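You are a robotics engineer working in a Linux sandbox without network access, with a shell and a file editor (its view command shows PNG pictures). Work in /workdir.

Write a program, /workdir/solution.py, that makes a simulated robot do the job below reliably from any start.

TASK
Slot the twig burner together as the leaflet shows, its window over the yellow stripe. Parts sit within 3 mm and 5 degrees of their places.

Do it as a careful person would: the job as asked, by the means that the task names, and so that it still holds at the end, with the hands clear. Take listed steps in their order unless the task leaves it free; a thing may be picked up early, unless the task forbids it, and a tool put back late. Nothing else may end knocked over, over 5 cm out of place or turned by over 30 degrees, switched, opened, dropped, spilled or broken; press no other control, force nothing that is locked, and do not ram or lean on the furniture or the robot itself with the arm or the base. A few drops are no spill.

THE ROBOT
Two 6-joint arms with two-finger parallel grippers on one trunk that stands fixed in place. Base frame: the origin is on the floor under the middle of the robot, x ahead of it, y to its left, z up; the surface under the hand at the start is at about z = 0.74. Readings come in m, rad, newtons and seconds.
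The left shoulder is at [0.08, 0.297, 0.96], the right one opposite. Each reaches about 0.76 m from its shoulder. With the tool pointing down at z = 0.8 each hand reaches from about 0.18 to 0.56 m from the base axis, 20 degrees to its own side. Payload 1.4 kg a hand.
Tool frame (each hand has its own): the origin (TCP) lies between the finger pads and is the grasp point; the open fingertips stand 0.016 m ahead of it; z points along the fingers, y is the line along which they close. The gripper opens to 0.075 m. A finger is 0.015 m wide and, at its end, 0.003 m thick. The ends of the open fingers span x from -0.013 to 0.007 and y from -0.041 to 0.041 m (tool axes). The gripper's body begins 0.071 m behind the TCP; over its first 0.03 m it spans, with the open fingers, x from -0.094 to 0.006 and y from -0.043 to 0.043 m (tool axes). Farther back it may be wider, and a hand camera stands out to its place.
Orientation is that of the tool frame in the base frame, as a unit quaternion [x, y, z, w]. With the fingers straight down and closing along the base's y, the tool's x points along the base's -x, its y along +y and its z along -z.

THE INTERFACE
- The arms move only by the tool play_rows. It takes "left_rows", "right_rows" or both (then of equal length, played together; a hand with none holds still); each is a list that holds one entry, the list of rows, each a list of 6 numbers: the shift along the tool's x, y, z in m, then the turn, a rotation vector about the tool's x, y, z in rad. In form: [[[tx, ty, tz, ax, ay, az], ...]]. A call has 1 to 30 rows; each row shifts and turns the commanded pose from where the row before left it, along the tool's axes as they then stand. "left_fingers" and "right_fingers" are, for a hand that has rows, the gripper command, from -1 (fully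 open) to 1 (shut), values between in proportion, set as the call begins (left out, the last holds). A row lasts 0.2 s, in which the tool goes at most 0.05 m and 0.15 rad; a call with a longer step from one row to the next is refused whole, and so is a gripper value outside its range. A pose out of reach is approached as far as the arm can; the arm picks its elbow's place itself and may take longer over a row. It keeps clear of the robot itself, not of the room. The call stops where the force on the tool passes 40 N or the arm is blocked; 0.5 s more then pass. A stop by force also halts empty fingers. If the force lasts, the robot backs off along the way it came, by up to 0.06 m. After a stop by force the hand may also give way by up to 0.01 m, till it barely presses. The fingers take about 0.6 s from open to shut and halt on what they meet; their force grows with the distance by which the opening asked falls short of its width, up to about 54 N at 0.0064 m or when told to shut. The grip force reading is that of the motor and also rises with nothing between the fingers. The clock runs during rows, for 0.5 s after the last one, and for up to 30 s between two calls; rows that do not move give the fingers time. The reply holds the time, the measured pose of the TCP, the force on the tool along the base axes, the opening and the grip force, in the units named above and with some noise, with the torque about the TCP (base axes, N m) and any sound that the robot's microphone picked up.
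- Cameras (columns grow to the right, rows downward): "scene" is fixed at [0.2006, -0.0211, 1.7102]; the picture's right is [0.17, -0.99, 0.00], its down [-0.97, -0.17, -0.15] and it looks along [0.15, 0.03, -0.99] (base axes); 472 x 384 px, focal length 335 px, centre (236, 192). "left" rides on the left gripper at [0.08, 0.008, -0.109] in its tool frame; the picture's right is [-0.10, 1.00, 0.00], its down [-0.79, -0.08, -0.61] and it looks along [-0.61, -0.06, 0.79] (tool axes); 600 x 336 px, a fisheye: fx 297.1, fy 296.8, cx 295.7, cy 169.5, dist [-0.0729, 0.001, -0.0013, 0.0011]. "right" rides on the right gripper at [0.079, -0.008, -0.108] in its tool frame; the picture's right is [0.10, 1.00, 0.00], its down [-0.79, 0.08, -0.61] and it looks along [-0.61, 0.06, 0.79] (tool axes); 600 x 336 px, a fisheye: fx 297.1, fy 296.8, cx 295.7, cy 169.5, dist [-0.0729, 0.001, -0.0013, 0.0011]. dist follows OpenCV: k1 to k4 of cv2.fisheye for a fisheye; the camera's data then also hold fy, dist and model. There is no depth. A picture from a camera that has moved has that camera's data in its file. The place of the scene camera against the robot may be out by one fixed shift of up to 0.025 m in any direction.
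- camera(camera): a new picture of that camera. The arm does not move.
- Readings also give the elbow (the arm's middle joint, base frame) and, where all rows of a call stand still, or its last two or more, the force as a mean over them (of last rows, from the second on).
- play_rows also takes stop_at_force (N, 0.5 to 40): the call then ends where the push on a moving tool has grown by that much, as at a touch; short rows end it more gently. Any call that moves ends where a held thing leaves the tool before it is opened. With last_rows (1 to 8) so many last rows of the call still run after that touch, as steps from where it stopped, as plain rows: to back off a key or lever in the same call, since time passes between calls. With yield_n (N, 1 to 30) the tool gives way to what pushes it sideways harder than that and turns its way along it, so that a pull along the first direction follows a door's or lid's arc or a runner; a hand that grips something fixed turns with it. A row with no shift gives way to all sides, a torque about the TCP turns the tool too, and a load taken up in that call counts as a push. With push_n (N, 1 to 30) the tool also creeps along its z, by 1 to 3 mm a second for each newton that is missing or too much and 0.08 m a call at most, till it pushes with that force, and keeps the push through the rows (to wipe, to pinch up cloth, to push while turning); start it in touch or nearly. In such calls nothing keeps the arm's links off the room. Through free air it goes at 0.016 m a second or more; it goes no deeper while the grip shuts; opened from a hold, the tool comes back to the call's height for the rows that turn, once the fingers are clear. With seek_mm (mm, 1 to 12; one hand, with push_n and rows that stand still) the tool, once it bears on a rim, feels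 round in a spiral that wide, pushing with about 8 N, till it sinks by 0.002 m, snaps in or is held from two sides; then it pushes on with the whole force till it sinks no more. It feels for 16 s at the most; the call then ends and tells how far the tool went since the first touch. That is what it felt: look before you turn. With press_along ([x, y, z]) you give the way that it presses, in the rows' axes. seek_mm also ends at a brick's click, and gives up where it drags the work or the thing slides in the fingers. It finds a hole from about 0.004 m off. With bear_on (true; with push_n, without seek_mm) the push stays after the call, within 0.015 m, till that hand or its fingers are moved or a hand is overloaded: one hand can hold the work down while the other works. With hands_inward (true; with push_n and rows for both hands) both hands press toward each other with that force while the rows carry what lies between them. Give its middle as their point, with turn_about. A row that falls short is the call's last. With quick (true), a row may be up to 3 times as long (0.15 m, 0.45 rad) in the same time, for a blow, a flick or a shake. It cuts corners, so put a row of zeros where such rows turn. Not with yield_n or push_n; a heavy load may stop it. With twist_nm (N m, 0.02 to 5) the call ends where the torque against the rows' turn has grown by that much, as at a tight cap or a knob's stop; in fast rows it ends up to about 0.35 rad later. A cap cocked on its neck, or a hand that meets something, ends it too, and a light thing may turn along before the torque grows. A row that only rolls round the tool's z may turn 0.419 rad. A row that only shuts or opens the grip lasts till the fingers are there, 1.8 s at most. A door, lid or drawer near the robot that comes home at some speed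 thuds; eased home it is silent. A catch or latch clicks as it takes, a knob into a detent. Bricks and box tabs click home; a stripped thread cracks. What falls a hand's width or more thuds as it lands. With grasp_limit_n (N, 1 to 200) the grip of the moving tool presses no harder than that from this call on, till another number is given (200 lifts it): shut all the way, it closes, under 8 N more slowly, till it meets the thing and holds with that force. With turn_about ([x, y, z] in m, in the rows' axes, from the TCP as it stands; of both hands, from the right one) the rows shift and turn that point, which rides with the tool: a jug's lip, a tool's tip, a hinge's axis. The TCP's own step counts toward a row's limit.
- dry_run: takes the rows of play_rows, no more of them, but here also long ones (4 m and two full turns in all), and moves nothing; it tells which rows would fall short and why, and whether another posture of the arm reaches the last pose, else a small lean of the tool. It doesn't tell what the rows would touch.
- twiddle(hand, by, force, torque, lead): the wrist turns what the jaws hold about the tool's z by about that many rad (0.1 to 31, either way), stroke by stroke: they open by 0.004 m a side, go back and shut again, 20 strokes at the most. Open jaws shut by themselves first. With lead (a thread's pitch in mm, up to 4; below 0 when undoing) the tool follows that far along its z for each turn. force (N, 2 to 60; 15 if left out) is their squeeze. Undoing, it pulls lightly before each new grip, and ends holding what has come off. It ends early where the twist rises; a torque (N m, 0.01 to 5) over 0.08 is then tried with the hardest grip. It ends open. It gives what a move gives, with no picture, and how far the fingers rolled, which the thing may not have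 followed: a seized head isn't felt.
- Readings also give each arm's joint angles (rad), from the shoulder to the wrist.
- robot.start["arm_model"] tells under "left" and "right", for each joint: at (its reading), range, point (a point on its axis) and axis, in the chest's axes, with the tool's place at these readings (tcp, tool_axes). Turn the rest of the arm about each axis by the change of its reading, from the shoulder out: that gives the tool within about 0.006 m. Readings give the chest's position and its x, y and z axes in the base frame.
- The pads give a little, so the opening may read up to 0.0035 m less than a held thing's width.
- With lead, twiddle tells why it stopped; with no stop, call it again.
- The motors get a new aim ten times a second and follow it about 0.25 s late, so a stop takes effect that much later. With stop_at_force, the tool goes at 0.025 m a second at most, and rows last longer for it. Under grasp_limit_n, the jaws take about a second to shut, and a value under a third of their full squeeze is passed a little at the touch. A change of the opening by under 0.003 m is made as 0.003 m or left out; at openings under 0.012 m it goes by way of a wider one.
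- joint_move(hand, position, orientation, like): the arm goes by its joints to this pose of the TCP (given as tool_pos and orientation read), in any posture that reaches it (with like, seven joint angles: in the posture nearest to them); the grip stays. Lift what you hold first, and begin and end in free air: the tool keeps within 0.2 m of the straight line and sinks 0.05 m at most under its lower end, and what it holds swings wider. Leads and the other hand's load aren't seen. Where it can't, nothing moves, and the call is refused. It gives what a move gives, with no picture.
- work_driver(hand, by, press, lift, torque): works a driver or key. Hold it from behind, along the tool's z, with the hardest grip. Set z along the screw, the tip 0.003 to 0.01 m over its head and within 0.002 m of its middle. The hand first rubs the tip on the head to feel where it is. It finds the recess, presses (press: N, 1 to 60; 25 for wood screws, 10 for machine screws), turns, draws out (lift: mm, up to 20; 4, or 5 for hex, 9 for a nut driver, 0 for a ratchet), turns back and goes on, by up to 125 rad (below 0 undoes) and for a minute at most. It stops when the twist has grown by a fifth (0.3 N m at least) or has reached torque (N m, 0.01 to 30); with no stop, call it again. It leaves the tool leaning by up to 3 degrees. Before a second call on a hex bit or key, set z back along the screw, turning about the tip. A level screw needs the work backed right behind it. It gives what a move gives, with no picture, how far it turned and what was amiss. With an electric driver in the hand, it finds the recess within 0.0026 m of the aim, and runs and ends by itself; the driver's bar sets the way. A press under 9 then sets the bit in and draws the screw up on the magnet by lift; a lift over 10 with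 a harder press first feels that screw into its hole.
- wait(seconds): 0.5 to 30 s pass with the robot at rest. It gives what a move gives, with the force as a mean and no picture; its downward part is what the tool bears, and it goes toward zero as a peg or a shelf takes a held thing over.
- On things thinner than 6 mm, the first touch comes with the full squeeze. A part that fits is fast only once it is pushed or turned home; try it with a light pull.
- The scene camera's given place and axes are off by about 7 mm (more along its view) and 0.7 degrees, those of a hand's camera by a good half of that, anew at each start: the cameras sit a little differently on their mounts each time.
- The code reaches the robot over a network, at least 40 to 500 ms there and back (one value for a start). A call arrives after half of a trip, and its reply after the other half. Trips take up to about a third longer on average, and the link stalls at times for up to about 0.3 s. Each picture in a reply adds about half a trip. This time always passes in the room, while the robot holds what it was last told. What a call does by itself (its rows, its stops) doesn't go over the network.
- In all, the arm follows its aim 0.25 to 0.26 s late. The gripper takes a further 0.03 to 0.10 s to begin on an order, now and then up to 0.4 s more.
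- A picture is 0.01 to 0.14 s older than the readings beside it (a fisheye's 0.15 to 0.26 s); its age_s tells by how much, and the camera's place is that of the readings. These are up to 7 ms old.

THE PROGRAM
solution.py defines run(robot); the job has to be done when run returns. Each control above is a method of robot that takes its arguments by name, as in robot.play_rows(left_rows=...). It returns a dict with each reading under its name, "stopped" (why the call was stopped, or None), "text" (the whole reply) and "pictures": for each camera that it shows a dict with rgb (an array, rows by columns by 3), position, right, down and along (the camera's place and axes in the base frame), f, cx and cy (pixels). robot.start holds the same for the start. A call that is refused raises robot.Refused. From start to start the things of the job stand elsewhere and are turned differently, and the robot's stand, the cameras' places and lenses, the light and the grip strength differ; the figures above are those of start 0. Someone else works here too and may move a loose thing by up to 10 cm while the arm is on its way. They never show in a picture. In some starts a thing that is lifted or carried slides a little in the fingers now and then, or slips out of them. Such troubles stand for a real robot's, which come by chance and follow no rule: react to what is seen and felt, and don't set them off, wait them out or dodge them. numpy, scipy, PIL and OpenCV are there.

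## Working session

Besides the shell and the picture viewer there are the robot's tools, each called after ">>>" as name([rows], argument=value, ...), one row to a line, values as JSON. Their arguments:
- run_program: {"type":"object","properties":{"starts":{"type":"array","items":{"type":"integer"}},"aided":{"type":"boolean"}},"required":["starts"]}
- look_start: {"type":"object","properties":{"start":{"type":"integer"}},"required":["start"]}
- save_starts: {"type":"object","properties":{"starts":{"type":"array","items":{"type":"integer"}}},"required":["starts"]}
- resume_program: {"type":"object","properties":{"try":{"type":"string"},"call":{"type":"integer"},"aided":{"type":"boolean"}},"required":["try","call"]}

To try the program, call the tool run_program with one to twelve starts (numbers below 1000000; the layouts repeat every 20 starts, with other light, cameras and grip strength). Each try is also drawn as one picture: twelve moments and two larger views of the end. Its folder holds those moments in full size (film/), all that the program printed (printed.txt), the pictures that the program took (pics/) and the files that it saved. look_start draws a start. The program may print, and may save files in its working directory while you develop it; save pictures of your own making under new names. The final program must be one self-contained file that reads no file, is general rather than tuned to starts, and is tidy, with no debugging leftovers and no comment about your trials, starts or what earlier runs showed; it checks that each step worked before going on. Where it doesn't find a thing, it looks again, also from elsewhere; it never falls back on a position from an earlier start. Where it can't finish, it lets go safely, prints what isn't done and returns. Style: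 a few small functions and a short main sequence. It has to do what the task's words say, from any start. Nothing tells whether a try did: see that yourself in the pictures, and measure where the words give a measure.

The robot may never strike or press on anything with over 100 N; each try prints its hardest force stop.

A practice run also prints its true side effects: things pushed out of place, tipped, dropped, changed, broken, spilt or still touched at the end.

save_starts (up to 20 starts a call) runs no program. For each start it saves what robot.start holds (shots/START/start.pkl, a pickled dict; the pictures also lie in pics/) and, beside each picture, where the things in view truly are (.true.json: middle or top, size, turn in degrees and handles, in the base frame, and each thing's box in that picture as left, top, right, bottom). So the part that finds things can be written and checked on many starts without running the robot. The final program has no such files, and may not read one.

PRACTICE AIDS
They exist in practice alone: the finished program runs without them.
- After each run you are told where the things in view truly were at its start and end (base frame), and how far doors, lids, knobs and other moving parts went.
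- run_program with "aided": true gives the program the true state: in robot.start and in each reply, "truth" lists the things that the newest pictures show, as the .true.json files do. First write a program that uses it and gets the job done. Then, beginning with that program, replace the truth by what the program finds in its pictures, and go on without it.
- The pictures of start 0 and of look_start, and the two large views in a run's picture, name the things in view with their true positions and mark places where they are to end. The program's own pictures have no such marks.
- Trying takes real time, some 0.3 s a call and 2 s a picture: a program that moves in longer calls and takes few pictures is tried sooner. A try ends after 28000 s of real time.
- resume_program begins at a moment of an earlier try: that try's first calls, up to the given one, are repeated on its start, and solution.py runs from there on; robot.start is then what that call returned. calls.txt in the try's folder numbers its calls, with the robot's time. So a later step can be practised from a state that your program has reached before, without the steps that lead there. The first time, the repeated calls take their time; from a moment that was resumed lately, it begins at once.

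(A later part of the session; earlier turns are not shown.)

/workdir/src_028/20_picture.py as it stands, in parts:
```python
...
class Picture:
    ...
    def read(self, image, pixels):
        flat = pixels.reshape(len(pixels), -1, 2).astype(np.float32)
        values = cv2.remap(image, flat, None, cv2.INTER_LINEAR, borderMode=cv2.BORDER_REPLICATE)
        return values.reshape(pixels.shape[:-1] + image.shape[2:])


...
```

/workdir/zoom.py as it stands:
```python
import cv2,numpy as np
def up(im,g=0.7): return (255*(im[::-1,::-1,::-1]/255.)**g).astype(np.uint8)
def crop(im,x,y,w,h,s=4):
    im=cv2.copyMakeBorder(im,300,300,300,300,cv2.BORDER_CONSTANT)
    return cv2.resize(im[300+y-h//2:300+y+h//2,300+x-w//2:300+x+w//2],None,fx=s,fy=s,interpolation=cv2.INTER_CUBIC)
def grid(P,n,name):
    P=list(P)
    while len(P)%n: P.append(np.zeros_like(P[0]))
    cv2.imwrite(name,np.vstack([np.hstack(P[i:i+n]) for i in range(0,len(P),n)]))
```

>>> run_program(starts=[80,81,82,84,85,86,87,88,89,91,94,95])

```text
start 80: the program ran to its end; ended at 881 s after 586 calls; force stops 0; side effects: none; picture: runs/032_start80/film.png
truly, at the start (base frame, m): side plate middle [0.443, 0.311, 0.808], turned -1.0 degrees; side plate middle [0.442, 0.275, 0.808], turned -1.0 degrees; plain plate middle [0.442, 0.239, 0.801], turned -1.0 degrees; window plate middle [0.441, 0.203, 0.801], turned -1.0 degrees; fire grate middle [0.233, -0.049, 0.752], turned -4.0 degrees; firebrick liner middle [0.51, -0.109, 0.803], turned -91.0 degrees; firebrick liner middle [0.509, -0.161, 0.803], turned -91.0 degrees; flue top middle [0.345, -0.19, 0.75], turned 3.0 degrees; lower pot bar middle [0.229, 0.221, 0.762], turned 8.0 degrees; upper pot bar middle [0.235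, 0.181, 0.762], turned 8.0 degrees; burner foot plate middle [0.375, 0.075, 0.746], turned -90.0 degrees; bar comb middle [0.232, 0.201, 0.749], turned -82.0 degrees; plate comb middle [0.442, 0.257, 0.756], turned -91.0 degrees; liner comb middle [0.51, -0.135, 0.752], turned -91.0 degrees; leaflet middle [0.678, 0.067, 0.873], turned -90.0 degrees
truly, at the end (base frame, m): side plate middle [0.376, 0.027, 0.807], turned 1.0 degrees; side plate middle [0.375, 0.123, 0.807], turned 1.0 degrees; plain plate middle [0.423, 0.076, 0.807], turned -90.0 degrees; window plate middle [0.328, 0.074, 0.807], turned -90.0 degrees; fire grate middle [0.375, 0.075, 0.756], turned -90.0 degrees; firebrick liner middle [0.374, 0.111, 0.801], turned -90.0 degrees; firebrick liner middle [0.375, 0.039, 0.801], turned -89.0 degrees; flue top middle [0.375, 0.074, 0.872], turned -90.0 degrees; lower pot bar middle [0.375, 0.075, 0.884], turned 0.0 degrees; upper pot bar middle [0.234, 0.181, 0.762], turned 8.0 degrees; blanket middle [0.419, -0.427, 0.763], its own corners [[0.283, -0.424, 0.741], [0.389, -0.472, 0.741], [0.488, -0.38, 0.745], [0.446, -0.512, 0.741]], 21% lying open; plate comb middle [0.442, 0.257, 0.756], turned -91.0 degrees; bar comb middle [0.232, 0.201, 0.749], turned -82.0 degrees; burner foot plate middle [0.375, 0.075, 0.746], turned -90.0 degrees; liner comb middle [0.509, -0.137, 0.752], turned -90.0 degrees
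Setback: the upper pot bar could not be taken up.
Setback: the fire grate has left its place under other parts.
Setback: the fire grate has left its place under other parts.
Setback: the fire grate has left its place under other parts.
Not done: the fire grate is not in its place.
Not done: the upper pot bar is not in its place.
calls 586 pics 173 cpu 73

start 81: the program ran to its end; ended at 702 s after 507 calls; force stops 0; side effects: none; picture: runs/032_start81/film.png
truly, at the start (base frame, m): side plate middle [0.437, 0.353, 0.808], turned 9.0 degrees; side plate middle [0.443, 0.317, 0.808], turned 9.0 degrees; plain plate middle [0.448, 0.281, 0.801], turned 9.0 degrees; window plate middle [0.454, 0.246, 0.801], turned 9.0 degrees; fire grate middle [0.236, 0.15, 0.752], turned 139.0 degrees; firebrick liner middle [0.491, -0.005, 0.803], turned -89.0 degrees; firebrick liner middle [0.492, -0.057, 0.803], turned -89.0 degrees; flue top middle [0.299, -0.068, 0.75], turned 114.0 degrees; lower pot bar middle [0.251, 0.342, 0.762], turned 17.0 degrees; upper pot bar middle [0.263, 0.303, 0.762], turned 17.0 degrees; bar comb middle [0.257, 0.322, 0.749], turned -73.0 degrees; burner foot plate middle [0.375, 0.125, 0.746], turned -90.0 degrees; plate comb middle [0.446, 0.299, 0.756], turned -81.0 degrees; liner comb middle [0.491, -0.031, 0.752], turned -89.0 degrees; leaflet middle [0.665, 0.151, 0.873], turned -93.0 degrees
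truly, at the end (base frame, m): side plate middle [0.375, 0.077, 0.807], turned 1.0 degrees; side plate middle [0.375, 0.173, 0.807], turned 1.0 degrees; plain plate middle [0.424, 0.126, 0.807], turned -90.0 degrees; window plate middle [0.328, 0.124, 0.807], turned -90.0 degrees; fire grate middle [0.375, 0.125, 0.756], turned 90.0 degrees; firebrick liner middle [0.375, 0.161, 0.801], turned -90.0 degrees; flue top middle [0.375, 0.125, 0.872], turned -90.0 degrees; lower pot bar middle [0.375, 0.125, 0.885], turned 0.0 degrees; upper pot bar middle [0.375, 0.125, 0.885], turned -90.0 degrees; bar comb middle [0.257, 0.323, 0.749], turned -74.0 degrees; blanket middle [0.419, -0.377, 0.763], its own corners [[0.283, -0.374, 0.741], [0.389, -0.422, 0.741], [0.487, -0.33, 0.745], [0.446, -0.462, 0.741]], 21% lying open; plate comb middle [0.445, 0.299, 0.756], turned -81.0 degrees; burner foot plate middle [0.375, 0.125, 0.746], turned -90.0 degrees
calls 507 pics 142 cpu 49

start 82: the program ran to its end; ended at 628 s after 478 calls; force stops 0; side effects: none; picture: runs/032_start82/film.png
truly, at the start (base frame, m): side plate middle [0.518, 0.262, 0.808], turned -2.0 degrees; side plate middle [0.517, 0.227, 0.808], turned -2.0 degrees; plain plate middle [0.515, 0.191, 0.801], turned -2.0 degrees; window plate middle [0.514, 0.155, 0.801], turned -2.0 degrees; fire grate middle [0.289, 0.133, 0.752], turned -93.0 degrees; firebrick liner middle [0.45, -0.167, 0.803], turned -75.0 degrees; firebrick liner middle [0.463, -0.217, 0.803], turned -75.0 degrees; flue top middle [0.303, -0.238, 0.75], turned -156.0 degrees; lower pot bar middle [0.363, 0.25, 0.762], turned 0.0 degrees; upper pot bar middle [0.363, 0.21, 0.762], turned 0.0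 degrees; bar comb middle [0.363, 0.23, 0.749], turned -90.0 degrees; burner foot plate middle [0.425, 0.025, 0.746], turned -90.0 degrees; plate comb middle [0.516, 0.209, 0.756], turned -92.0 degrees; liner comb middle [0.456, -0.192, 0.752], turned -75.0 degrees
truly, at the end (base frame, m): side plate middle [0.425, -0.023, 0.807], turned 0.0 degrees; side plate middle [0.425, 0.073, 0.807], turned 0.0 degrees; plain plate middle [0.473, 0.025, 0.807], turned -90.0 degrees; window plate middle [0.377, 0.025, 0.807], turned -90.0 degrees; fire grate middle [0.425, 0.026, 0.756], turned -90.0 degrees; firebrick liner middle [0.425, 0.061, 0.801], turned -90.0 degrees; firebrick liner middle [0.425, -0.011, 0.801], turned -90.0 degrees; flue top middle [0.425, 0.025, 0.872], turned -90.0 degrees; lower pot bar middle [0.425, 0.025, 0.884], turned 0.0 degrees; upper pot bar middle [0.425, 0.025, 0.884], turned -90.0 degrees; blanket middle [0.469, -0.477, 0.763], its own corners [[0.333, -0.474, 0.741], [0.439, -0.522, 0.741], [0.538, -0.43, 0.745], [0.496, -0.562, 0.741]], 21% lying open; bar comb middle [0.363, 0.231, 0.749], turned -90.0 degrees; liner comb middle [0.456, -0.192, 0.752], turned -75.0 degrees; plate comb middle [0.516, 0.209, 0.756], turned -92.0 degrees
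calls 478 pics 139 cpu 50

start 84: the program ran to its end; ended at 791 s after 603 calls; force stops 0; side effects: none; picture: runs/032_start84/film.png
truly, at the start (base frame, m): side plate middle [0.446, 0.247, 0.808], turned 0.0 degrees; side plate middle [0.446, 0.211, 0.808], turned 0.0 degrees; plain plate middle [0.446, 0.175, 0.801], turned 0.0 degrees; window plate middle [0.445, 0.139, 0.801], turned 0.0 degrees; fire grate middle [0.416, -0.315, 0.752], turned -107.0 degrees; firebrick liner middle [0.424, -0.113, 0.803], turned -70.0 degrees; firebrick liner middle [0.442, -0.161, 0.803], turned -70.0 degrees; flue top middle [0.267, -0.144, 0.75], turned 152.0 degrees; lower pot bar middle [0.298, 0.229, 0.762], turned 2.0 degrees; upper pot bar middle [0.299, 0.189, 0.762], turned 2.0 degrees; burner foot plate middle [0.375, 0.025, 0.746], turned -90.0 degrees; liner comb middle [0.433, -0.137, 0.752], turned -70.0 degrees; bar comb middle [0.299, 0.209, 0.749], turned -88.0 degrees; plate comb middle [0.446, 0.193, 0.756], turned -90.0 degrees; leaflet middle [0.646, -0.033, 0.873], turned -96.0 degrees
truly, at the end (base frame, m): side plate middle [0.375, -0.023, 0.807], turned 1.0 degrees; side plate middle [0.374, 0.073, 0.807], turned 0.0 degrees; plain plate middle [0.423, 0.026, 0.807], turned -90.0 degrees; window plate middle [0.327, 0.025, 0.807], turned -90.0 degrees; fire grate middle [0.375, 0.026, 0.756], turned -90.0 degrees; firebrick liner middle [0.375, 0.061, 0.801], turned -90.0 degrees; flue top middle [0.375, 0.025, 0.872], turned 90.0 degrees; lower pot bar middle [0.374, 0.025, 0.885], turned 0.0 degrees; upper pot bar middle [0.375, 0.025, 0.885], turned -90.0 degrees; blanket middle [0.419, -0.477, 0.763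], its own corners [[0.283, -0.474, 0.741], [0.389, -0.522, 0.741], [0.488, -0.43, 0.745], [0.446, -0.562, 0.741]], 21% lying open; bar comb middle [0.298, 0.212, 0.749], turned -88.0 degrees; plate comb middle [0.445, 0.193, 0.756], turned -90.0 degrees; liner comb middle [0.433, -0.137, 0.752], turned -70.0 degrees
calls 603 pics 170 cpu 55

start 85: the program ran to its end; ended at 845 s after 548 calls; force stops 0; side effects: none; picture: runs/032_start85/film.png
truly, at the start (base frame, m): side plate middle [0.487, 0.309, 0.808], turned 5.0 degrees; side plate middle [0.49, 0.274, 0.808], turned 5.0 degrees; plain plate middle [0.493, 0.238, 0.801], turned 5.0 degrees; window plate middle [0.496, 0.202, 0.801], turned 5.0 degrees; fire grate middle [0.277, 0.113, 0.752], turned 158.0 degrees; firebrick liner middle [0.52, -0.057, 0.803], turned -104.0 degrees; firebrick liner middle [0.508, -0.108, 0.803], turned -104.0 degrees; flue top middle [0.308, -0.103, 0.75], turned -5.0 degrees; lower pot bar middle [0.35, 0.268, 0.762], turned 0.0 degrees; upper pot bar middle [0.35, 0.228, 0.762], turned 0.0 degrees; burner foot plate middle [0.425, 0.075, 0.746], turned -90.0 degrees; bar comb middle [0.35, 0.248, 0.749], turned -90.0 degrees; plate comb middle [0.492, 0.256, 0.756], turned -85.0 degrees; liner comb middle [0.514, -0.082, 0.752], turned -104.0 degrees; leaflet middle [0.695, 0.074, 0.873], turned -87.0 degrees
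truly, at the end (base frame, m): side plate middle [0.426, 0.027, 0.807], turned 0.0 degrees; side plate middle [0.425, 0.123, 0.807], turned 0.0 degrees; plain plate middle [0.473, 0.075, 0.807], turned -90.0 degrees; window plate middle [0.377, 0.074, 0.807], turned -90.0 degrees; fire grate middle [0.425, 0.075, 0.756], turned -90.0 degrees; firebrick liner middle [0.425, 0.111, 0.801], turned -90.0 degrees; flue top middle [0.425, 0.074, 0.872], turned 90.0 degrees; lower pot bar middle [0.425, 0.074, 0.885], turned 0.0 degrees; upper pot bar middle [0.425, 0.074, 0.885], turned -90.0 degrees; blanket middle [0.469, -0.427, 0.763], its own corners [[0.333, -0.424, 0.741], [0.439, -0.472, 0.741], [0.537, -0.38, 0.745], [0.496, -0.512, 0.741]], 21% lying open; bar comb middle [0.35, 0.249, 0.749], turned -90.0 degrees; plate comb middle [0.491, 0.257, 0.756], turned -85.0 degrees; burner foot plate middle [0.425, 0.075, 0.746], turned -90.0 degrees
Setback: the window plate has fallen.
Setback: the fire grate has left its place under other parts.
Setback: the fire grate has left its place under other parts.
Setback: the fire grate has left its place under other parts.
Not done: the fire grate is not in its place.
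calls 548 pics 148 cpu 59

start 86: the program ran to its end; ended at 719 s after 513 calls; force stops 0; side effects: none; picture: runs/032_start86/film.png
truly, at the start (base frame, m): side plate middle [0.526, 0.248, 0.808], turned 11.0 degrees; side plate middle [0.533, 0.213, 0.808], turned 11.0 degrees; plain plate middle [0.539, 0.177, 0.801], turned 11.0 degrees; window plate middle [0.546, 0.142, 0.801], turned 11.0 degrees; fire grate middle [0.364, -0.321, 0.752], turned -9.0 degrees; firebrick liner middle [0.546, -0.1, 0.803], turned -75.0 degrees; firebrick liner middle [0.559, -0.151, 0.803], turned -75.0 degrees; flue top middle [0.491, -0.276, 0.75], turned 171.0 degrees; lower pot bar middle [0.319, 0.203, 0.762], turned -22.0 degrees; upper pot bar middle [0.304, 0.166, 0.762], turned -22.0 degrees; burner foot plate middle [0.425, 0.025, 0.746], turned -90.0 degrees; liner comb middle [0.552, -0.125, 0.752], turned -75.0 degrees; bar comb middle [0.312, 0.184, 0.749], turned -112.0 degrees; plate comb middle [0.536, 0.195, 0.756], turned -79.0 degrees; blanket middle [0.469, -0.477, 0.763], its own corners [[0.333, -0.474, 0.741], [0.439, -0.522, 0.741], [0.537, -0.43, 0.745], [0.496, -0.562, 0.741]], 21% lying open
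truly, at the end (base frame, m): side plate middle [0.425, -0.023, 0.807], turned 0.0 degrees; side plate middle [0.425, 0.073, 0.807], turned 0.0 degrees; plain plate middle [0.473, 0.025, 0.807], turned -90.0 degrees; window plate middle [0.376, 0.024, 0.807], turned -90.0 degrees; fire grate middle [0.425, 0.025, 0.756], turned -90.0 degrees; firebrick liner middle [0.424, 0.061, 0.801], turned -90.0 degrees; firebrick liner middle [0.424, -0.011, 0.801], turned -90.0 degrees; flue top middle [0.424, 0.024, 0.872], turned 90.0 degrees; lower pot bar middle [0.424, 0.024, 0.885], turned 0.0 degrees; upper pot bar middle [0.424, 0.024, 0.885], turned -90.0 degrees; blanket middle [0.469, -0.477, 0.763], its own corners [[0.333, -0.474, 0.741], [0.439, -0.522, 0.741], [0.537, -0.43, 0.745], [0.496, -0.562, 0.741]], 21% lying open; bar comb middle [0.312, 0.184, 0.749], turned -112.0 degrees; plate comb middle [0.536, 0.196, 0.756], turned -80.0 degrees
Setback: the fire grate has left its place under other parts.
Setback: the fire grate has left its place under other parts.
Setback: the fire grate has left its place under other parts.
Setback: the fire grate has left its place under other parts.
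Not done: the fire grate is not in its place.
calls 513 pics 144 cpu 57

start 87: the program ran to its end; ended at 849 s after 497 calls; force stops 0; side effects: none; picture: runs/032_start87/film.png
truly, at the start (base frame, m): side plate middle [0.561, 0.245, 0.808], turned 6.0 degrees; side plate middle [0.565, 0.21, 0.808], turned 6.0 degrees; plain plate middle [0.569, 0.174, 0.801], turned 6.0 degrees; window plate middle [0.573, 0.138, 0.801], turned 6.0 degrees; fire grate middle [0.397, -0.112, 0.752], turned 178.0 degrees; firebrick liner middle [0.567, -0.186, 0.803], turned -99.0 degrees; firebrick liner middle [0.559, -0.238, 0.803], turned -99.0 degrees; flue top middle [0.415, -0.283, 0.75], turned 178.0 degrees; lower pot bar middle [0.408, 0.186, 0.762], turned 0.0 degrees; upper pot bar middle [0.408, 0.146, 0.762], turned 0.0 degrees; bar comb middle [0.408, 0.166, 0.749], turned -90.0 degrees; burner foot plate middle [0.475, 0.025, 0.746], turned -90.0 degrees; liner comb middle [0.563, -0.212, 0.752], turned -99.0 degrees; plate comb middle [0.567, 0.192, 0.756], turned -84.0 degrees
truly, at the end (base frame, m): side plate middle [0.476, -0.024, 0.807], turned 0.0 degrees; side plate middle [0.475, 0.072, 0.807], turned 0.0 degrees; plain plate middle [0.523, 0.025, 0.807], turned -90.0 degrees; window plate middle [0.428, 0.024, 0.807], turned -90.0 degrees; fire grate middle [0.475, 0.026, 0.756], turned -90.0 degrees; firebrick liner middle [0.476, 0.061, 0.801], turned -90.0 degrees; firebrick liner middle [0.475, -0.011, 0.801], turned -90.0 degrees; flue top middle [0.475, 0.023, 0.872], turned -90.0 degrees; lower pot bar middle [0.475, 0.023, 0.885], turned 0.0 degrees; upper pot bar middle [0.474, 0.023, 0.885], turned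 -90.0 degrees; blanket middle [0.519, -0.477, 0.763], its own corners [[0.383, -0.474, 0.741], [0.489, -0.522, 0.741], [0.587, -0.43, 0.745], [0.546, -0.562, 0.741]], 21% lying open; bar comb middle [0.407, 0.172, 0.749], turned -90.0 degrees; liner comb middle [0.562, -0.213, 0.752], turned -99.0 degrees; plate comb middle [0.566, 0.193, 0.756], turned -84.0 degrees
calls 497 pics 139 cpu 49

start 88: the program ran to its end; ended at 579 s after 398 calls; force stops 0; side effects: none; picture: runs/032_start88/film.png
truly, at the start (base frame, m): side plate middle [0.474, 0.301, 0.808], turned 12.0 degrees; side plate middle [0.482, 0.266, 0.808], turned 12.0 degrees; plain plate middle [0.489, 0.231, 0.801], turned 12.0 degrees; window plate middle [0.497, 0.196, 0.801], turned 12.0 degrees; fire grate middle [0.278, -0.065, 0.752], turned 5.0 degrees; firebrick liner middle [0.544, -0.094, 0.803], turned -83.0 degrees; firebrick liner middle [0.551, -0.146, 0.803], turned -83.0 degrees; flue top middle [0.329, -0.221, 0.75], turned -23.0 degrees; lower pot bar middle [0.326, 0.311, 0.762], turned 0.0 degrees; upper pot bar middle [0.326, 0.271, 0.762], turned 0.0 degrees; bar comb middle [0.326, 0.291, 0.749], turned -90.0 degrees; burner foot plate middle [0.425, 0.075, 0.746], turned -90.0 degrees; plate comb middle [0.486, 0.249, 0.756], turned -78.0 degrees; liner comb middle [0.547, -0.12, 0.752], turned -83.0 degrees
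truly, at the end (base frame, m): side plate middle [0.474, 0.301, 0.808], turned 12.0 degrees; side plate middle [0.482, 0.266, 0.808], turned 12.0 degrees; plain plate middle [0.489, 0.231, 0.801], turned 12.0 degrees; window plate middle [0.497, 0.196, 0.801], turned 12.0 degrees; fire grate middle [0.425, 0.076, 0.756], turned 90.0 degrees; firebrick liner middle [0.425, 0.111, 0.801], turned -90.0 degrees; firebrick liner middle [0.561, -0.145, 0.803], turned -82.0 degrees; flue top middle [0.329, -0.221, 0.75], turned -23.0 degrees; lower pot bar middle [0.326, 0.311, 0.762], turned 0.0 degrees; upper pot bar middle [0.326, 0.271, 0.762], turned 0.0 degrees; bar comb middle [0.326, 0.291, 0.749], turned -90.0 degrees; blanket middle [0.469, -0.427, 0.763], its own corners [[0.333, -0.424, 0.741], [0.439, -0.472, 0.741], [0.537, -0.38, 0.745], [0.496, -0.512, 0.741]], 21% lying open; plate comb middle [0.486, 0.249, 0.756], turned -78.0 degrees; burner foot plate middle [0.425, 0.075, 0.746], turned -90.0 degrees
Setback: the right liner does not go in.
Setback: no hand reaches both the right liner and its place.
Setback: no hand reaches both the right liner and its place.
Setback: no hand reaches both the right liner and its place.
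Not done: the right liner is not in its place.
Not done: the right side plate is not in its place.
Not done: the left side plate is not in its place.
Not done: the plain plate is not in its place.
Not done: the window plate is not in its place.
Not done: the flue top is not in its place.
Not done: the lower pot bar is not in its place.
Not done: the upper pot bar is not in its place.
calls 398 pics 76 cpu 32

start 89: the program ran to its end; ended at 784 s after 354 calls; force stops 0; side effects: none; picture: runs/032_start89/film.png
truly, at the start (base frame, m): side plate middle [0.503, 0.245, 0.808], turned 8.0 degrees; side plate middle [0.508, 0.21, 0.808], turned 8.0 degrees; plain plate middle [0.513, 0.174, 0.801], turned 8.0 degrees; window plate middle [0.518, 0.138, 0.801], turned 8.0 degrees; fire grate middle [0.383, -0.124, 0.752], turned -13.0 degrees; firebrick liner middle [0.503, -0.159, 0.803], turned -102.0 degrees; firebrick liner middle [0.492, -0.209, 0.803], turned -102.0 degrees; flue top middle [0.338, -0.282, 0.75], turned 8.0 degrees; lower pot bar middle [0.289, 0.2, 0.762], turned -8.0 degrees; upper pot bar middle [0.284, 0.16, 0.762], turned -8.0 degrees; burner foot plate middle [0.425, 0.025, 0.746], turned -90.0 degrees; liner comb middle [0.497, -0.184, 0.752], turned -102.0 degrees; bar comb middle [0.286, 0.18, 0.749], turned -98.0 degrees; plate comb middle [0.511, 0.192, 0.756], turned -82.0 degrees; leaflet middle [0.704, 0.063, 0.873], turned -90.0 degrees
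truly, at the end (base frame, m): side plate middle [0.503, 0.245, 0.808], turned 8.0 degrees; side plate middle [0.508, 0.21, 0.808], turned 8.0 degrees; plain plate middle [0.513, 0.174, 0.801], turned 8.0 degrees; window plate middle [0.518, 0.138, 0.801], turned 8.0 degrees; fire grate middle [0.424, 0.025, 0.756], turned -90.0 degrees; firebrick liner middle [0.425, 0.061, 0.801], turned -90.0 degrees; firebrick liner middle [0.425, -0.011, 0.801], turned -90.0 degrees; flue top middle [0.338, -0.282, 0.75], turned 8.0 degrees; lower pot bar middle [0.289, 0.2, 0.762], turned -8.0 degrees; upper pot bar middle [0.284, 0.16, 0.762], turned -8.0 degrees; blanket middle [0.469, -0.477, 0.763], its own corners [[0.333, -0.474, 0.741], [0.439, -0.522, 0.741], [0.537, -0.43, 0.745], [0.496, -0.562, 0.741]], 21% lying open; bar comb middle [0.286, 0.18, 0.749], turned -98.0 degrees; plate comb middle [0.511, 0.192, 0.756], turned -82.0 degrees; liner comb middle [0.496, -0.186, 0.752], turned -102.0 degrees
Setback: the right side plate could not be taken up.
Setback: the right side plate could not be taken up.
Setback: the right side plate could not be taken up.
Setback: the right side plate could not be taken up.
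Not done: the right side plate is not in its place.
Not done: the left side plate is not in its place.
Not done: the plain plate is not in its place.
Not done: the window plate is not in its place.
Not done: the flue top is not in its place.
Not done: the lower pot bar is not in its place.
Not done: the upper pot bar is not in its place.
calls 354 pics 120 cpu 198

start 91: the program ran to its end; ended at 960 s after 699 calls; force stops 0; side effects: none; picture: runs/032_start91/film.png
truly, at the start (base frame, m): side plate middle [0.495, 0.295, 0.808], turned 6.0 degrees; side plate middle [0.499, 0.259, 0.808], turned 6.0 degrees; plain plate middle [0.503, 0.224, 0.801], turned 6.0 degrees; window plate middle [0.507, 0.188, 0.801], turned 6.0 degrees; fire grate middle [0.492, -0.234, 0.752], turned -169.0 degrees; firebrick liner middle [0.525, -0.043, 0.803], turned -93.0 degrees; firebrick liner middle [0.522, -0.095, 0.803], turned -93.0 degrees; flue top middle [0.306, -0.119, 0.75], turned -114.0 degrees; lower pot bar middle [0.297, 0.277, 0.762], turned 17.0 degrees; upper pot bar middle [0.309, 0.238, 0.762], turned 17.0 degrees; bar comb middle [0.303, 0.258, 0.749], turned -73.0 degrees; blanket middle [0.469, -0.427, 0.763], its own corners [[0.333, -0.424, 0.741], [0.439, -0.472, 0.741], [0.538, -0.38, 0.745], [0.496, -0.512, 0.741]], 21% lying open; plate comb middle [0.501, 0.242, 0.756], turned -84.0 degrees; burner foot plate middle [0.425, 0.075, 0.746], turned -90.0 degrees; liner comb middle [0.524, -0.069, 0.752], turned -93.0 degrees
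truly, at the end (base frame, m): side plate middle [0.425, 0.027, 0.807], turned 1.0 degrees; side plate middle [0.505, 0.235, 0.826], turned 6.0 degrees; plain plate middle [0.504, 0.221, 0.801], turned 6.0 degrees; window plate middle [0.507, 0.187, 0.801], turned 6.0 degrees; fire grate middle [0.425, 0.076, 0.756], turned 90.0 degrees; firebrick liner middle [0.426, 0.112, 0.801], turned -90.0 degrees; firebrick liner middle [0.425, 0.039, 0.801], turned -89.0 degrees; flue top middle [0.306, -0.119, 0.75], turned -114.0 degrees; lower pot bar middle [0.297, 0.277, 0.762], turned 17.0 degrees; upper pot bar middle [0.309, 0.238, 0.762], turned 17.0 degrees; bar comb middle [0.303, 0.258, 0.749], turned -73.0 degrees; blanket middle [0.469, -0.427, 0.763], its own corners [[0.333, -0.424, 0.741], [0.439, -0.472, 0.741], [0.538, -0.38, 0.745], [0.496, -0.512, 0.741]], 21% lying open; plate comb middle [0.502, 0.241, 0.756], turned -84.0 degrees; burner foot plate middle [0.425, 0.075, 0.746], turned -90.0 degrees
Setback: the left side plate does not go in.
Setback: the left side plate could not be taken up.
Setback: the left side plate could not be taken up.
Setback: the left side plate could not be taken up.
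Not done: the left side plate is not in its place.
Not done: the plain plate is not in its place.
Not done: the window plate is not in its place.
Not done: the flue top is not in its place.
Not done: the lower pot bar is not in its place.
Not done: the upper pot bar is not in its place.
calls 699 pics 158 cpu 87

start 94: the program ran to its end; ended at 756 s after 547 calls; force stops 0; side effects: none; picture: runs/032_start94/film.png
truly, at the start (base frame, m): side plate middle [0.429, 0.266, 0.808], turned 1.0 degrees; side plate middle [0.43, 0.23, 0.808], turned 1.0 degrees; plain plate middle [0.43, 0.194, 0.801], turned 1.0 degrees; window plate middle [0.431, 0.158, 0.801], turned 1.0 degrees; fire grate middle [0.216, -0.131, 0.752], turned 107.0 degrees; firebrick liner middle [0.513, -0.1, 0.803], turned -93.0 degrees; firebrick liner middle [0.511, -0.151, 0.803], turned -93.0 degrees; flue top middle [0.367, -0.216, 0.75], turned -134.0 degrees; lower pot bar middle [0.264, 0.222, 0.762], turned -18.0 degrees; upper pot bar middle [0.251, 0.184, 0.762], turned -18.0 degrees; bar comb middle [0.257, 0.203, 0.749], turned -108.0 degrees; burner foot plate middle [0.375, 0.025, 0.746], turned -90.0 degrees; plate comb middle [0.43, 0.212, 0.756], turned -89.0 degrees; liner comb middle [0.512, -0.126, 0.752], turned -93.0 degrees; leaflet middle [0.678, 0.037, 0.873], turned -89.0 degrees; blanket middle [0.419, -0.477, 0.763], its own corners [[0.283, -0.474, 0.741], [0.389, -0.522, 0.741], [0.487, -0.43, 0.745], [0.446, -0.562, 0.741]], 21% lying open
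truly, at the end (base frame, m): side plate middle [0.374, -0.023, 0.807], turned 0.0 degrees; side plate middle [0.374, 0.073, 0.807], turned 0.0 degrees; plain plate middle [0.423, 0.025, 0.807], turned -90.0 degrees; window plate middle [0.327, 0.025, 0.807], turned -90.0 degrees; fire grate middle [0.374, 0.026, 0.756], turned 90.0 degrees; firebrick liner middle [0.375, 0.061, 0.801], turned -90.0 degrees; firebrick liner middle [0.375, -0.011, 0.801], turned -90.0 degrees; flue top middle [0.374, 0.025, 0.872], turned -90.0 degrees; lower pot bar middle [0.374, 0.025, 0.885], turned 0.0 degrees; upper pot bar middle [0.374, 0.025, 0.885], turned -90.0 degrees; blanket middle [0.419, -0.477, 0.763], its own corners [[0.283, -0.474, 0.741], [0.389, -0.522, 0.741], [0.487, -0.43, 0.745], [0.446, -0.562, 0.741]], 21% lying open; bar comb middle [0.257, 0.203, 0.749], turned -108.0 degrees; plate comb middle [0.43, 0.213, 0.756], turned -90.0 degrees; liner comb middle [0.512, -0.127, 0.752], turned -93.0 degrees
calls 547 pics 155 cpu 51

start 95: the program ran to its end; ended at 836 s after 613 calls; force stops 0; side effects: none; picture: runs/032_start95/film.png
truly, at the start (base frame, m): side plate middle [0.495, 0.264, 0.808], turned 1.0 degrees; side plate middle [0.496, 0.228, 0.808], turned 1.0 degrees; plain plate middle [0.497, 0.192, 0.801], turned 1.0 degrees; window plate middle [0.497, 0.156, 0.801], turned 1.0 degrees; fire grate middle [0.226, 0.022, 0.752], turned 80.0 degrees; firebrick liner middle [0.486, -0.1, 0.803], turned -80.0 degrees; firebrick liner middle [0.495, -0.151, 0.803], turned -80.0 degrees; flue top middle [0.382, -0.265, 0.75], turned -11.0 degrees; lower pot bar middle [0.278, 0.215, 0.762], turned 15.0 degrees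; upper pot bar middle [0.289, 0.176, 0.762], turned 15.0 degrees; bar comb middle [0.284, 0.195, 0.749], turned -75.0 degrees; burner foot plate middle [0.375, 0.025, 0.746], turned -90.0 degrees; plate comb middle [0.496, 0.21, 0.756], turned -89.0 degrees; liner comb middle [0.491, -0.125, 0.752], turned -80.0 degrees; leaflet middle [0.674, 0.025, 0.873], turned -90.0 degrees
truly, at the end (base frame, m): side plate middle [0.374, -0.023, 0.807], turned 0.0 degrees; side plate middle [0.374, 0.073, 0.807], turned 0.0 degrees; plain plate middle [0.423, 0.026, 0.807], turned -90.0 degrees; window plate middle [0.327, 0.025, 0.807], turned -90.0 degrees; fire grate middle [0.375, 0.026, 0.756], turned 90.0 degrees; firebrick liner middle [0.374, 0.061, 0.801], turned -90.0 degrees; firebrick liner middle [0.374, -0.011, 0.801], turned -90.0 degrees; flue top middle [0.374, 0.025, 0.872], turned -90.0 degrees; lower pot bar middle [0.374, 0.025, 0.885], turned 0.0 degrees; upper pot bar middle [0.374, 0.025, 0.885], turned -90.0 degrees; blanket middle [0.419, -0.477, 0.763], its own corners [[0.283, -0.474, 0.741], [0.389, -0.522, 0.741], [0.488, -0.43, 0.745], [0.446, -0.562, 0.741]], 21% lying open; bar comb middle [0.284, 0.196, 0.749], turned -75.0 degrees; plate comb middle [0.496, 0.211, 0.756], turned -89.0 degrees; liner comb middle [0.491, -0.126, 0.752], turned -80.0 degrees
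calls 613 pics 162 cpu 52
```

```bash
cd /workdir; ./sm 032 | cut -c1-420; for s in 80 85 86; do ./lg 032_start$s 110 | grep inspected | head -10; echo; done; grep -h '^look.*fire grate.*foot\|^look.*foot.*fire grate' runs/032_start86/log.txt | tail -2 | cut -c1-500
```

```text
032_start80  |FG@13 r15L11 |LL@53 r25x |RL@112 r15 |RSP@152 l15 |LSP@196 l15 tops[ 36.2 -36.3] |PP@242 l20x |WP@344 l15 tops[ 35.9 -36.3] |FT@405 r20 |LPB@445 l0/20 |UPB@482  S:s0.63  S:s0.63  S:s0.63  S:s0.63  S:s0.63  S:s0.63  * setback the upper pot bar could not be taken up  * setback the fire grate has left its place under other parts  * setback the fire grate has left its place under other parts  * setback the 
032_start81  |FG@13 l-10 |LL@50 l25 |RL@93 r20x |RSP@157 l15 |LSP@203 l15 tops[ 35.8 -36.3] |PP@251 l20 |WP@312 l15 tops[ 36.9 -35.4] |FT@376 l15 |LPB@422 l0/35 |UPB@459 l5/35
032_start82  |FG@13 l0 |LL@52 r20 |RL@94 r15 |RSP@142 l15 |LSP@191 l15 tops[ 36.3 -36.3] |PP@233 l40 |WP@297 l20 tops[ 36.5 -36.2] |FT@360 r15 |LPB@401 l15 |UPB@438 l20/20
032_start84  |FG@13 r15 |LL@50 r15x |RL@103 r15 |RSP@143 l15x |LSP@204 l15xxx tops[ 36.3 -35.8] |PP@306 l30 |WP@416 l15 tops[ 37.6 -35.6] |FT@480 r15 |LPB@518 l15/20 |UPB@558 l15/20
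032_start85  |FG@13 l15 |LL@54 l35 |RL@99 r15 |RSP@150 l15 |LSP@201 l15 tops[ 35.5 -36. ] |PP@253 l30 |WP@312 l15 !328 the held thing left the to  * slip window plate [481.2 207.7 788.8]  * setback the window plate has fallen  |WP@340 l15 tops[ 35.9 -36.2] |FT@405 l15 |LPB@448 l15 |UPB@489 l15/20 * setback the fire grate has left its place under other parts  * setback the fire grate has left its place under other par
032_start86  |FG@13 r15 |LL@51 r25 |RL@93 r25 |RSP@140 l15 |LSP@186 l15 tops[ 36.4 -36.1] |PP@236 l40 |WP@303 l20 tops[ 36.9 -35.7] |FT@366 r20 |LPB@411 l15 |UPB@452 l25/20 * setback the fire grate has left its place under other parts  * setback the fire grate has left its place under other parts  * setback the fire grate has left its place under other parts  * setback the fire grate has left its place under other pa
032_start87  |FG@13 l20 |LL@55 r30 |RL@102 r15 |RSP@145 l25 |LSP@192 l20 tops[ 35.7 -36.1] |PP@242 l55 |WP@310 l25 tops[ 36.1 -36.2] |FT@366 r30 |LPB@408 l20 |UPB@449 l35/-40
032_start88  |FG@13 l15 |LL@54 r35 |RL@95 r20xxxxx * setback the right liner does not go in xxxxx !360 the force on the tool chan  |RL@373  S:s0.54  * setback no hand reaches both the right liner and its place  |RL@392  * setback no hand reaches both the right liner and its place  |RL@398  * setback no hand reaches both the right liner and its place 
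032_start89  |FG@16 r15 |LL@51 r20 |RL@96 r15 |RSP@143  S:s0.22  S:l0.39  S:s0.22  S:l0.39  S:s0.22  S:l0.38  S:s0.21  S:l0.39  S:s0.22  S:l0.38  S:s0.22  S:l0.38  * setback the right side plate could not be taken up  |RSP@198  S:s0.22  S:l0.39  S:s0.22  S:l0.37  S:s0.22  S:l0.4  S:s0.22  S:l0.4  S:s0.22  S:l0.39  S:s0.22  S:l0.39  * setback the right side plate could not be taken up  |RSP@252  S:s0.22  S:l0.39  S:s0
032_start91  |FG@12 r20 |LL@54 r35 |RL@101 r20xxxx |RSP@198 l15xxxx |LSP@287 l15xxxxx * setback the left side plate does not go in xxxxx !587 the force on the tool chan  |LSP@598  S:s0.59  S:s0.6  S:s0.6  S:s0.6  S:s0.61  S:s0.6  * setback the left side plate could not be taken up  |LSP@633  S:s0.6  S:s0.61  S:s0.6  S:s0.6  S:s0.6  S:s0.6  * setback the left side plate could not be taken up  |LSP@669  S:s0.6  S:s0.6 
032_start94  |FG@13 l-10 |LL@56 r15 |RL@101 r15 |RSP@146 l15x |LSP@219 l15xx tops[ 36.2 -36.1] |PP@302 l30 |WP@363 l20 tops[ 36.6 -36.2] |FT@424 r15 |LPB@464 l15/35 |UPB@503 l10/35
032_start95  |FG@13 l-15 |LL@58 r15 |RL@107 r15 |RSP@153 l15x |LSP@220 l15x tops[ 35.9 -35.6] |PP@286 l25x |WP@397 l15 tops[ 36.2 -35.4] |FT@478 r15 |LPB@523 l10/35 |UPB@564 l10/20
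 > inspected off [-0. -0. 0.] [-0. -0. -0.] F [1. -0.3 0.7] w 0.0749 lag [0.5 0.1 1.2] tcp in part [-86.1 -489
 > inspected off [-0. 0. -0.] [-0. -0. -0.] F [1. -0.3 0.7] w 0.0749 lag [0.5 0.1 1.2] tcp in part [-86.1 -525
 > inspected off [-0. -0. 0.] [-0. -0. -0.] F [1. -0.3 0.7] w 0.0749 lag [0.5 0.1 1.2] tcp in part [-86.1 -453
 > inspected off [0.5 -0.8 -1.5] [-0.3 0.1 0.2] F [1. -0.3 0.7] w 0.0749 lag [0.5 0.1 1.2] tcp in part [-88.9 
 > inspected off [0.5 -0.5 -0.1] [-0.1 -0.3 0.3] F [1. -0.3 0.7] w 0.0749 lag [0.5 0.1 1.2] tcp in part [-88.1
 > inspected off [0.6 -0.3 0.2] [0.1 -0.3 -0. ] F [1. -0.3 0.7] w 0.0749 lag [0.5 0.1 1.2] tcp in part [-488.9
 > inspected off [-1.1 -0.4 0.2] [0.1 -0.2 0. ] F [1. -0.3 0.7] w 0.0749 lag [0.5 0.1 1.2] tcp in part [-487.7
 > inspected off [-0.6 -1.4 0.7] [-0. 0.1 0.2] F [1. -0.3 0.7] w 0.0749 lag [0.5 0.1 1.2] tcp in part [-87.4 -
 > inspected off [0.4 -1.2 -0.5] [-0.1 -0.1 0.1] F [1. -0.3 0.7] w 0.0749 lag [0.5 0.1 1.2] tcp in part [-86.9
 > inspected off [-0. 0. -0.] [-0. -0. 0.] F [0.6 -0.2 0.5] w 0.0749 lag [1.8 -0.4 1.6] tcp in part [-84.7 -52

 > inspected off [0.2 0.2 0.2] [0. 0.1 -0. ] F [1. -0.7 0.9] w 0.0748 lag [2.3 5. -0.2] tcp in part [-135.1 -4
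 > inspected off [0.8 -0. -0.3] [0.1 0. 0.2] F [1. -0.7 0.9] w 0.0748 lag [2.3 5. -0.2] tcp in part [-137.1 -5
 > inspected off [0.1 -0. -0.3] [0.1 -0.1 -0.3] F [1. -0.7 0.9] w 0.0748 lag [2.3 5. -0.2] tcp in part [-132. 
 > inspected off [0.5 0.2 0.2] [0.4 -0.2 0.1] F [1. -0.7 0.9] w 0.0748 lag [2.3 5. -0.2] tcp in part [-135.5 -
 > inspected off [0.4 -0.1 0.2] [0.1 0. -0.1] F [1. -0.7 0.9] w 0.0748 lag [2.3 5. -0.2] tcp in part [-134.2 -
 > inspected off [-0.1 0.1 0. ] [0.4 -0.2 -0.1] F [1. -0.7 0.9] w 0.0748 lag [2.3 5. -0.2] tcp in part [-481.2
 > inspected off [0. 0. 0.] [-0. 0. 0.] F [1. -0.5 0.4] w 0.0748 lag [1.9 1.1 0.3] tcp in part [-133.7 -484.2 
 > inspected off [0. 0. 0.] [-0. 0. 0.] F [1. -0.5 0.4] w 0.0748 lag [1.9 1.1 0.3] tcp in part [-133.7 -520.4 
 > inspected off [-0. -0. -0.] [-0. 0. 0.] F [1. -0.5 0.4] w 0.0748 lag [1.9 1.1 0.3] tcp in part [-133.7 -448
 > inspected off [1.3 -0.1 -0.9] [-0.1 -0.1 0.2] F [1. -0.5 0.4] w 0.0748 lag [1.9 1.1 0.3] tcp in part [-136.

 > inspected off [-0. 0. 0.] [0. -0. 0.] F [1.1 -0.4 0.5] w 0.0749 lag [-0.6 -0.9 -2.2] tcp in part [-143.4 -4
 > inspected off [0. 0. 0.] [0. -0. 0.] F [1.1 -0.4 0.5] w 0.0749 lag [-0.6 -0.9 -2.2] tcp in part [-143.4 -47
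 > inspected off [-0. -0. -0.] [0. -0. 0.] F [1.1 -0.4 0.5] w 0.0749 lag [-0.6 -0.9 -2.2] tcp in part [-143.4 
 > inspected off [0.3 -0.1 -1.7] [-0.3 -0.1 0.7] F [1.1 -0.4 0.5] w 0.0749 lag [-0.6 -0.9 -2.2] tcp in part [-
 > inspected off [-0.2 -0.2 0.6] [0.1 0.1 0.2] F [1.1 -0.4 0.5] w 0.0749 lag [-0.6 -0.9 -2.2] tcp in part [-14
 > inspected off [-0.2 0.1 0. ] [0.1 0.1 0.1] F [1.1 -0.4 0.5] w 0.0749 lag [-0.6 -0.9 -2.2] tcp in part [-436
 > inspected off [-0.6 0.5 -0.3] [0.4 0.4 -0. ] F [1.1 -0.4 0.5] w 0.0749 lag [-0.6 -0.9 -2.2] tcp in part [-4
 > inspected off [-0.1 -1. 0.2] [-0.4 -0.3 -0.2] F [1.1 -0.4 0.5] w 0.0749 lag [-0.6 -0.9 -2.2] tcp in part [-
 > inspected off [-0.4 -0.6 -0.9] [-0.2 -0.1 0. ] F [1.1 -0.4 0.5] w 0.0749 lag [-0.6 -0.9 -2.2] tcp in part [
 > inspected off [-0.6 0.4 -0.9] [-0.5 0.1 -0.1] F [1.1 -0.4 0.5] w 0.0749 lag [-0.6 -0.9 -2.2] tcp in part [-

look 136 l | foot plate ok n81 q0.74 d0.5/0.1 | upper pot bar ok n54 q0.84 d1.0/0.5 | lower pot bar ok n69 q0.76 d1.0/0.2 | flue top ok n224 q0.68 d1.1/0.6 | window plate ok n119 q0.69 d0.9/0.5 | plain plate ok n54 q0.82 d0.1/0.2 | left side plate ok n59 q0.71 d0.2/0.4 | right side plate ok n60 q0.63 d0.6/0.9 | fire grate NO n33 q0.45 d0.0/0.0 
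look 137 r | foot plate ok n110 q0.61 d0.8/0.1 | upper pot bar ok n55 q0.69 d0.9/0.2 | lower pot bar ok n68 q0.62 d0.6/0.2 | flue top ok n138 q0.57 d0.5/0.2 | window plate ok n122 q0.69 d0.5/0.1 | plain plate ok n55 q0.76 d0.1/0.2 | left side plate ok n45 q0.75 d0.5/0.1 | right side plate ok n70 q0.70 d1.6/1.0 | fire grate NO n35 q0.47 d0.0/0.0 
```

```bash
cd /workdir && grep -A14 'mark pick upper' runs/032_start80/log.txt | grep . | sed 's/  */ /g' | cut -c1-200; echo; grep -m1 -A22 'mark pick right side' runs/032_start89/log.txt | grep . | sed 's/  */ /g' | cut -c1-200;  head -22 runs/032_start89/log.txt | grep . | cut -c1-260; ./fa 032_start88 'right liner' 10 | cut -c1-200; ./fa 032_start91 'right' 10;  ./fa 032_start91 'left side' 5
```

```text
== mark pick upper pot bar call 482
 grip left (0, 0, -30, 0, 0.8, 0.1)
look 137 l | foot plate ok n53 q0.83 d2.4/0.3 | bar comb ok n97 q0.74 d0.3/0.1 | upper pot bar ok n55 q0.83 d0.2/0.0 
 grip left (0, 0, -30, 0, 0.8, 0.1)
look 138 l | foot plate ok n68 q0.79 d0.5/0.1 | bar comb ok n103 q0.68 d0.4/0.0 | upper pot bar ok n78 q0.75 d0.4/0.3 
look 139 l | foot plate ok n64 q0.77 d0.1/0.0 | bar comb ok n95 q0.83 d0.1/0.0 | upper pot bar ok n79 q0.79 d0.2/0.1 
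look 140 l | foot plate NO n60 q0.01 d0.0/0.0 | bar comb NO n85 q0.00 d0.0/0.0 | upper pot bar NO n80 q0.05 d0.0/0.0 
look 141 s 
 search scene bar comb 0.63 [227.5 205. 10. ]
 grip left (0, 0, -30, 0, 0.8, 0.1)
look 142 l | foot plate ok n36 q0.79 d1.1/0.2 | bar comb ok n88 q0.83 d2.2/1.0 | upper pot bar ok n61 q0.84 d0.1/0.1 
 grip left (0, 0, -30, 0, 0.8, 0.1)

== mark pick right side plate call 143
 grip left (0, 15, 0, 0, 0.0, 0.0)
look 42 l | foot plate ok n77 q0.70 d5.8/0.5 | plate comb ok n55 q0.56 d1.2/1.2 | right side plate NO n156 q0.44 d0.0/0.0 
look 43 s 
 search scene plate comb 0.22 [495. 280. -25.]
look 44 l 
 search left plate comb 0.39 [485. 195. 10.]
 grip left (0, 15, 0, 0, 0.0, 0.0)
look 45 l | foot plate ok n49 q0.75 d0.8/0.1 | plate comb ok n74 q0.59 d2.1/1.7 | right side plate NO n155 q0.35 d0.0/0.0 
look 46 s 
 search scene plate comb 0.22 [495. 280. -25.]
look 47 l 
 search left plate comb 0.39 [485. 192.5 10. ]
 grip left (0, 15, 0, 0, 0.0, 0.0)
look 48 l | foot plate ok n85 q0.70 d0.3/0.1 | plate comb ok n35 q0.57 d1.7/1.6 | right side plate NO n160 q0.40 d0.0/0.0 
look 49 s 
 search scene plate comb 0.22 [500. 277.5 -25. ]
| fingers ok n108 q0.82 d3.4/0.1 | fingers ok n110 q0.77 d5.1/0.2 
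look 0 s 
  search scene foot plate 0.66 [420.   22.5   0. ]
  search scene liner comb 0.41 [ 487.5 -185.   -15. ]
  search scene plate comb 0.22 [440.  212.5 -45. ]
  search scene bar comb 0.55 [287.5 172.5 -10. ]
  search scene flue top 0.23 [220.   47.5 -65. ]
  search scene fire grate 0.27 [ 380.  -122.5   75. ]
look 1 l 
  search left plate comb 0.36 [487.5 170.   10. ]
  search left flue top 0.39 [ 340.  -332.5  -80. ]
  search left fire grate 0.62 [ 382.5 -150.    75. ]
look 2 l 
  search left foot plate 0.68 [420.   5.   0.]
| foot plate ok n278 q0.82 d3.3/2.3 
look 3 l | foot plate ok n283 q0.79 d3.2/0.3 | fingers ok n108 q0.80 d0.0/0.0 | liner comb ok n81 q0.77 d6.5/3.5 | plate comb ok n189 q0.58 d3.7/1.9 | bar comb ok n55 q0.74 d9.3/1.7 | flue top ok n164 q0.70 d3.4/1.5 | fire grate ok n238 q0.70 d3.6/2.2 | left l
look 4 r 
  search right foot plate 0.68 [425.   17.5   0. ]
| foot plate ok n278 q0.84 d7.3/1.1 
look 5 r | foot plate ok n287 q0.80 d7.0/0.9 | fingers ok n110 q0.78 d0.1/0.1 | liner comb ok n111 q0.71 d0.3/0.1 | plate comb NO n173 q0.47 d0.0/0.0 | bar comb ok n56 q0.85 d0.3/0.1 | flue top ok n325 q0.72 d2.2/0.8 | fire grate ok n270 q0.69 d0.6/0.1 | left 
88 r -3,-3,5 M
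88 r -2,-3,5 M
88 r -3,-2,5 M
88 r -3,-3,5 M
88 r -4,-2,5 M
88 r s-1,0,6 l-1,0,5 l-2,0,4 s-3,0,6 l-2,0,4 l-3,0,4 s-3,-1,5 l-3,-1,5 l-3,-1,5 s-3,0,5 l-3,1,5 l-3,1,4 s-3,-1,6 l-3,-1,5 l-3,-2,4 M
88 r s0,0,6 l0,0,5 l-1,0,5 s-1,1,6 l-1,1,5 l-2,1,4 s-2,-1,5 l-3,-1,5 l-3,-1,4 s-4,1,6 l-4,1,5 l-3,1,4 s-4,-2,6 l-3,-2,5 l-3,-2,4 M
88 r s0,0,0 l1,0,-8 l1,0,-11 l0,0,-11 M
88 r s0,0,7 l-1,0,6 l-1,0,5 s-2,0,6 l-2,0,6 l-3,0,5 s-4,-2,7 l-3,-1,6 l-3,-1,5 s-4,0,6 l-4,0,5 l-3,0,5 s-3,-2,7 l-3,-2,6 l-3,-2,5 M
88 r s-1,0,7 l-2,0,6 l-2,0,5 s-3,0,6 l-3,1,5 l-3,0,5 s-4,0,6 l-3,-1,5 l-4,-1,5 s-5,1,6 l-4,0,5 l-5,0,4 s-4,-1,6 l-4,-2,5 l-4,-2,5 M
91 r -4,-4,-1 -4,-4,-1 -4,-3,-1 -5,1,-1 -6,3,-3 -5,0,-7 -1,0,-6 -3,1,-2 M
91 r -6,-6,12 M
91 r -11,-6,9 M
91 r 10,9,-3 11,12,-4 10,10,-4 13,10,-4 9,13,-2 M
91 r -5,-5,0 -5,-4,-0 -4,-2,-0 -6,1,-1 -5,-1,-4 -2,-3,-4 -3,-2,-7 L
91 r -3,-2,7 M
91 r -4,-1,6 M
91 r -3,-3,6 M
91 r -4,-2,5 M
91 r -4,-2,3 -4,-1,2 -4,0,2 -4,2,-1 -4,2,-2 -2,2,-1 0,2,-1 0,2,-5 L
91 l -5,-5,-2 -5,-4,-2 -6,-2,-2 -5,0,-2 -6,1,-2 -5,-2,-3 -5,-2,-3 -2,-3,-3 4,-3,-3 0,-3,-7 M
91 l -5,-4,2 -6,-2,1 -6,-1,1 -6,0,1 -6,4,1 -8,10,1 M
91 l -4,-3,2 -4,-2,1 -5,-1,1 -5,1,1 -7,6,1 M
91 l -6,-5,2 -6,-4,1 -7,-4,1 -7,-2,1 -8,4,1 -9,9,1 M
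91 l -4,-3,2 -5,-3,2 -5,-1,1 -6,2,1 -6,2,1 -8,8,1 M
91 l s-1,0,3 l-2,0,2 l-2,0,0 s-1,0,2 l-1,0,1 l-1,0,1 s-1,-1,2 l0,-1,1 l-1,-1,1 s-1,3,2 l0,3,1 l-1,3,1 s-1,-2,3 l-1,-3,1 l0,-2,1 M
91 l s0,0,2 l-1,0,1 l-2,-1,0 s1,0,3 l-2,0,1 l-2,0,0 s2,-1,3 l0,-1,1 l0,-1,0 s0,2,2 l-1,2,1 l0,2,1 s0,-2,3 l0,-2,1 l0,-2,1 M
91 l s-1,1,2 l-1,0,1 l-1,0,1 s-1,2,3 l-1,0,1 l-1,1,1 s-1,-1,3 l0,-1,1 l-1,-1,0 s-1,2,2 l-2,2,1 l-3,1,1 s0,-2,3 l0,-2,1 l0,-2,1 M
91 l s0,0,2 l0,0,1 l-2,0,1 s-1,1,2 l-1,1,1 l-1,1,1 s-1,-1,3 l-2,-1,1 l-2,-2,0 s0,1,2 l-1,1,1 l-1,2,1 s-1,-2,3 l-2,-3,1 l-2,-3,0 M
91 l s-1,0,3 l-3,-1,1 l-3,0,1 s0,0,3 l-1,1,1 l-2,1,0 s0,-2,2 l0,-1,1 l-1,-1,0 s-1,2,2 l-1,2,1 l-1,2,1 s0,-3,2 l0,-2,1 l-1,-2,1 M
```

```bash
cd /workdir && python3 show.py 032_start80 139 140 s=1.2 && cp view/a.png view/b.png && python3 show.py 032_start89 0 3 42 45 s=1.4 2>&1 | tail -1; python3 - <<'E'
import sys,pickle,cv2,numpy as np
sys.argv=['','032_start89','42','45','3','5','s=1.2']; exec(open('show.py').read())
a=cv2.imread('view/a.png'); b=cv2.imread('view/b.png'); cv2.imwrite('view/a.png',np.vstack([b,a]))
E
```

```text
ValueError: all the input array dimensions except for the concatenation axis must match exactly, but along dimension 0, the array at index 0 has size 538 and the array at index 1 has size 470
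```

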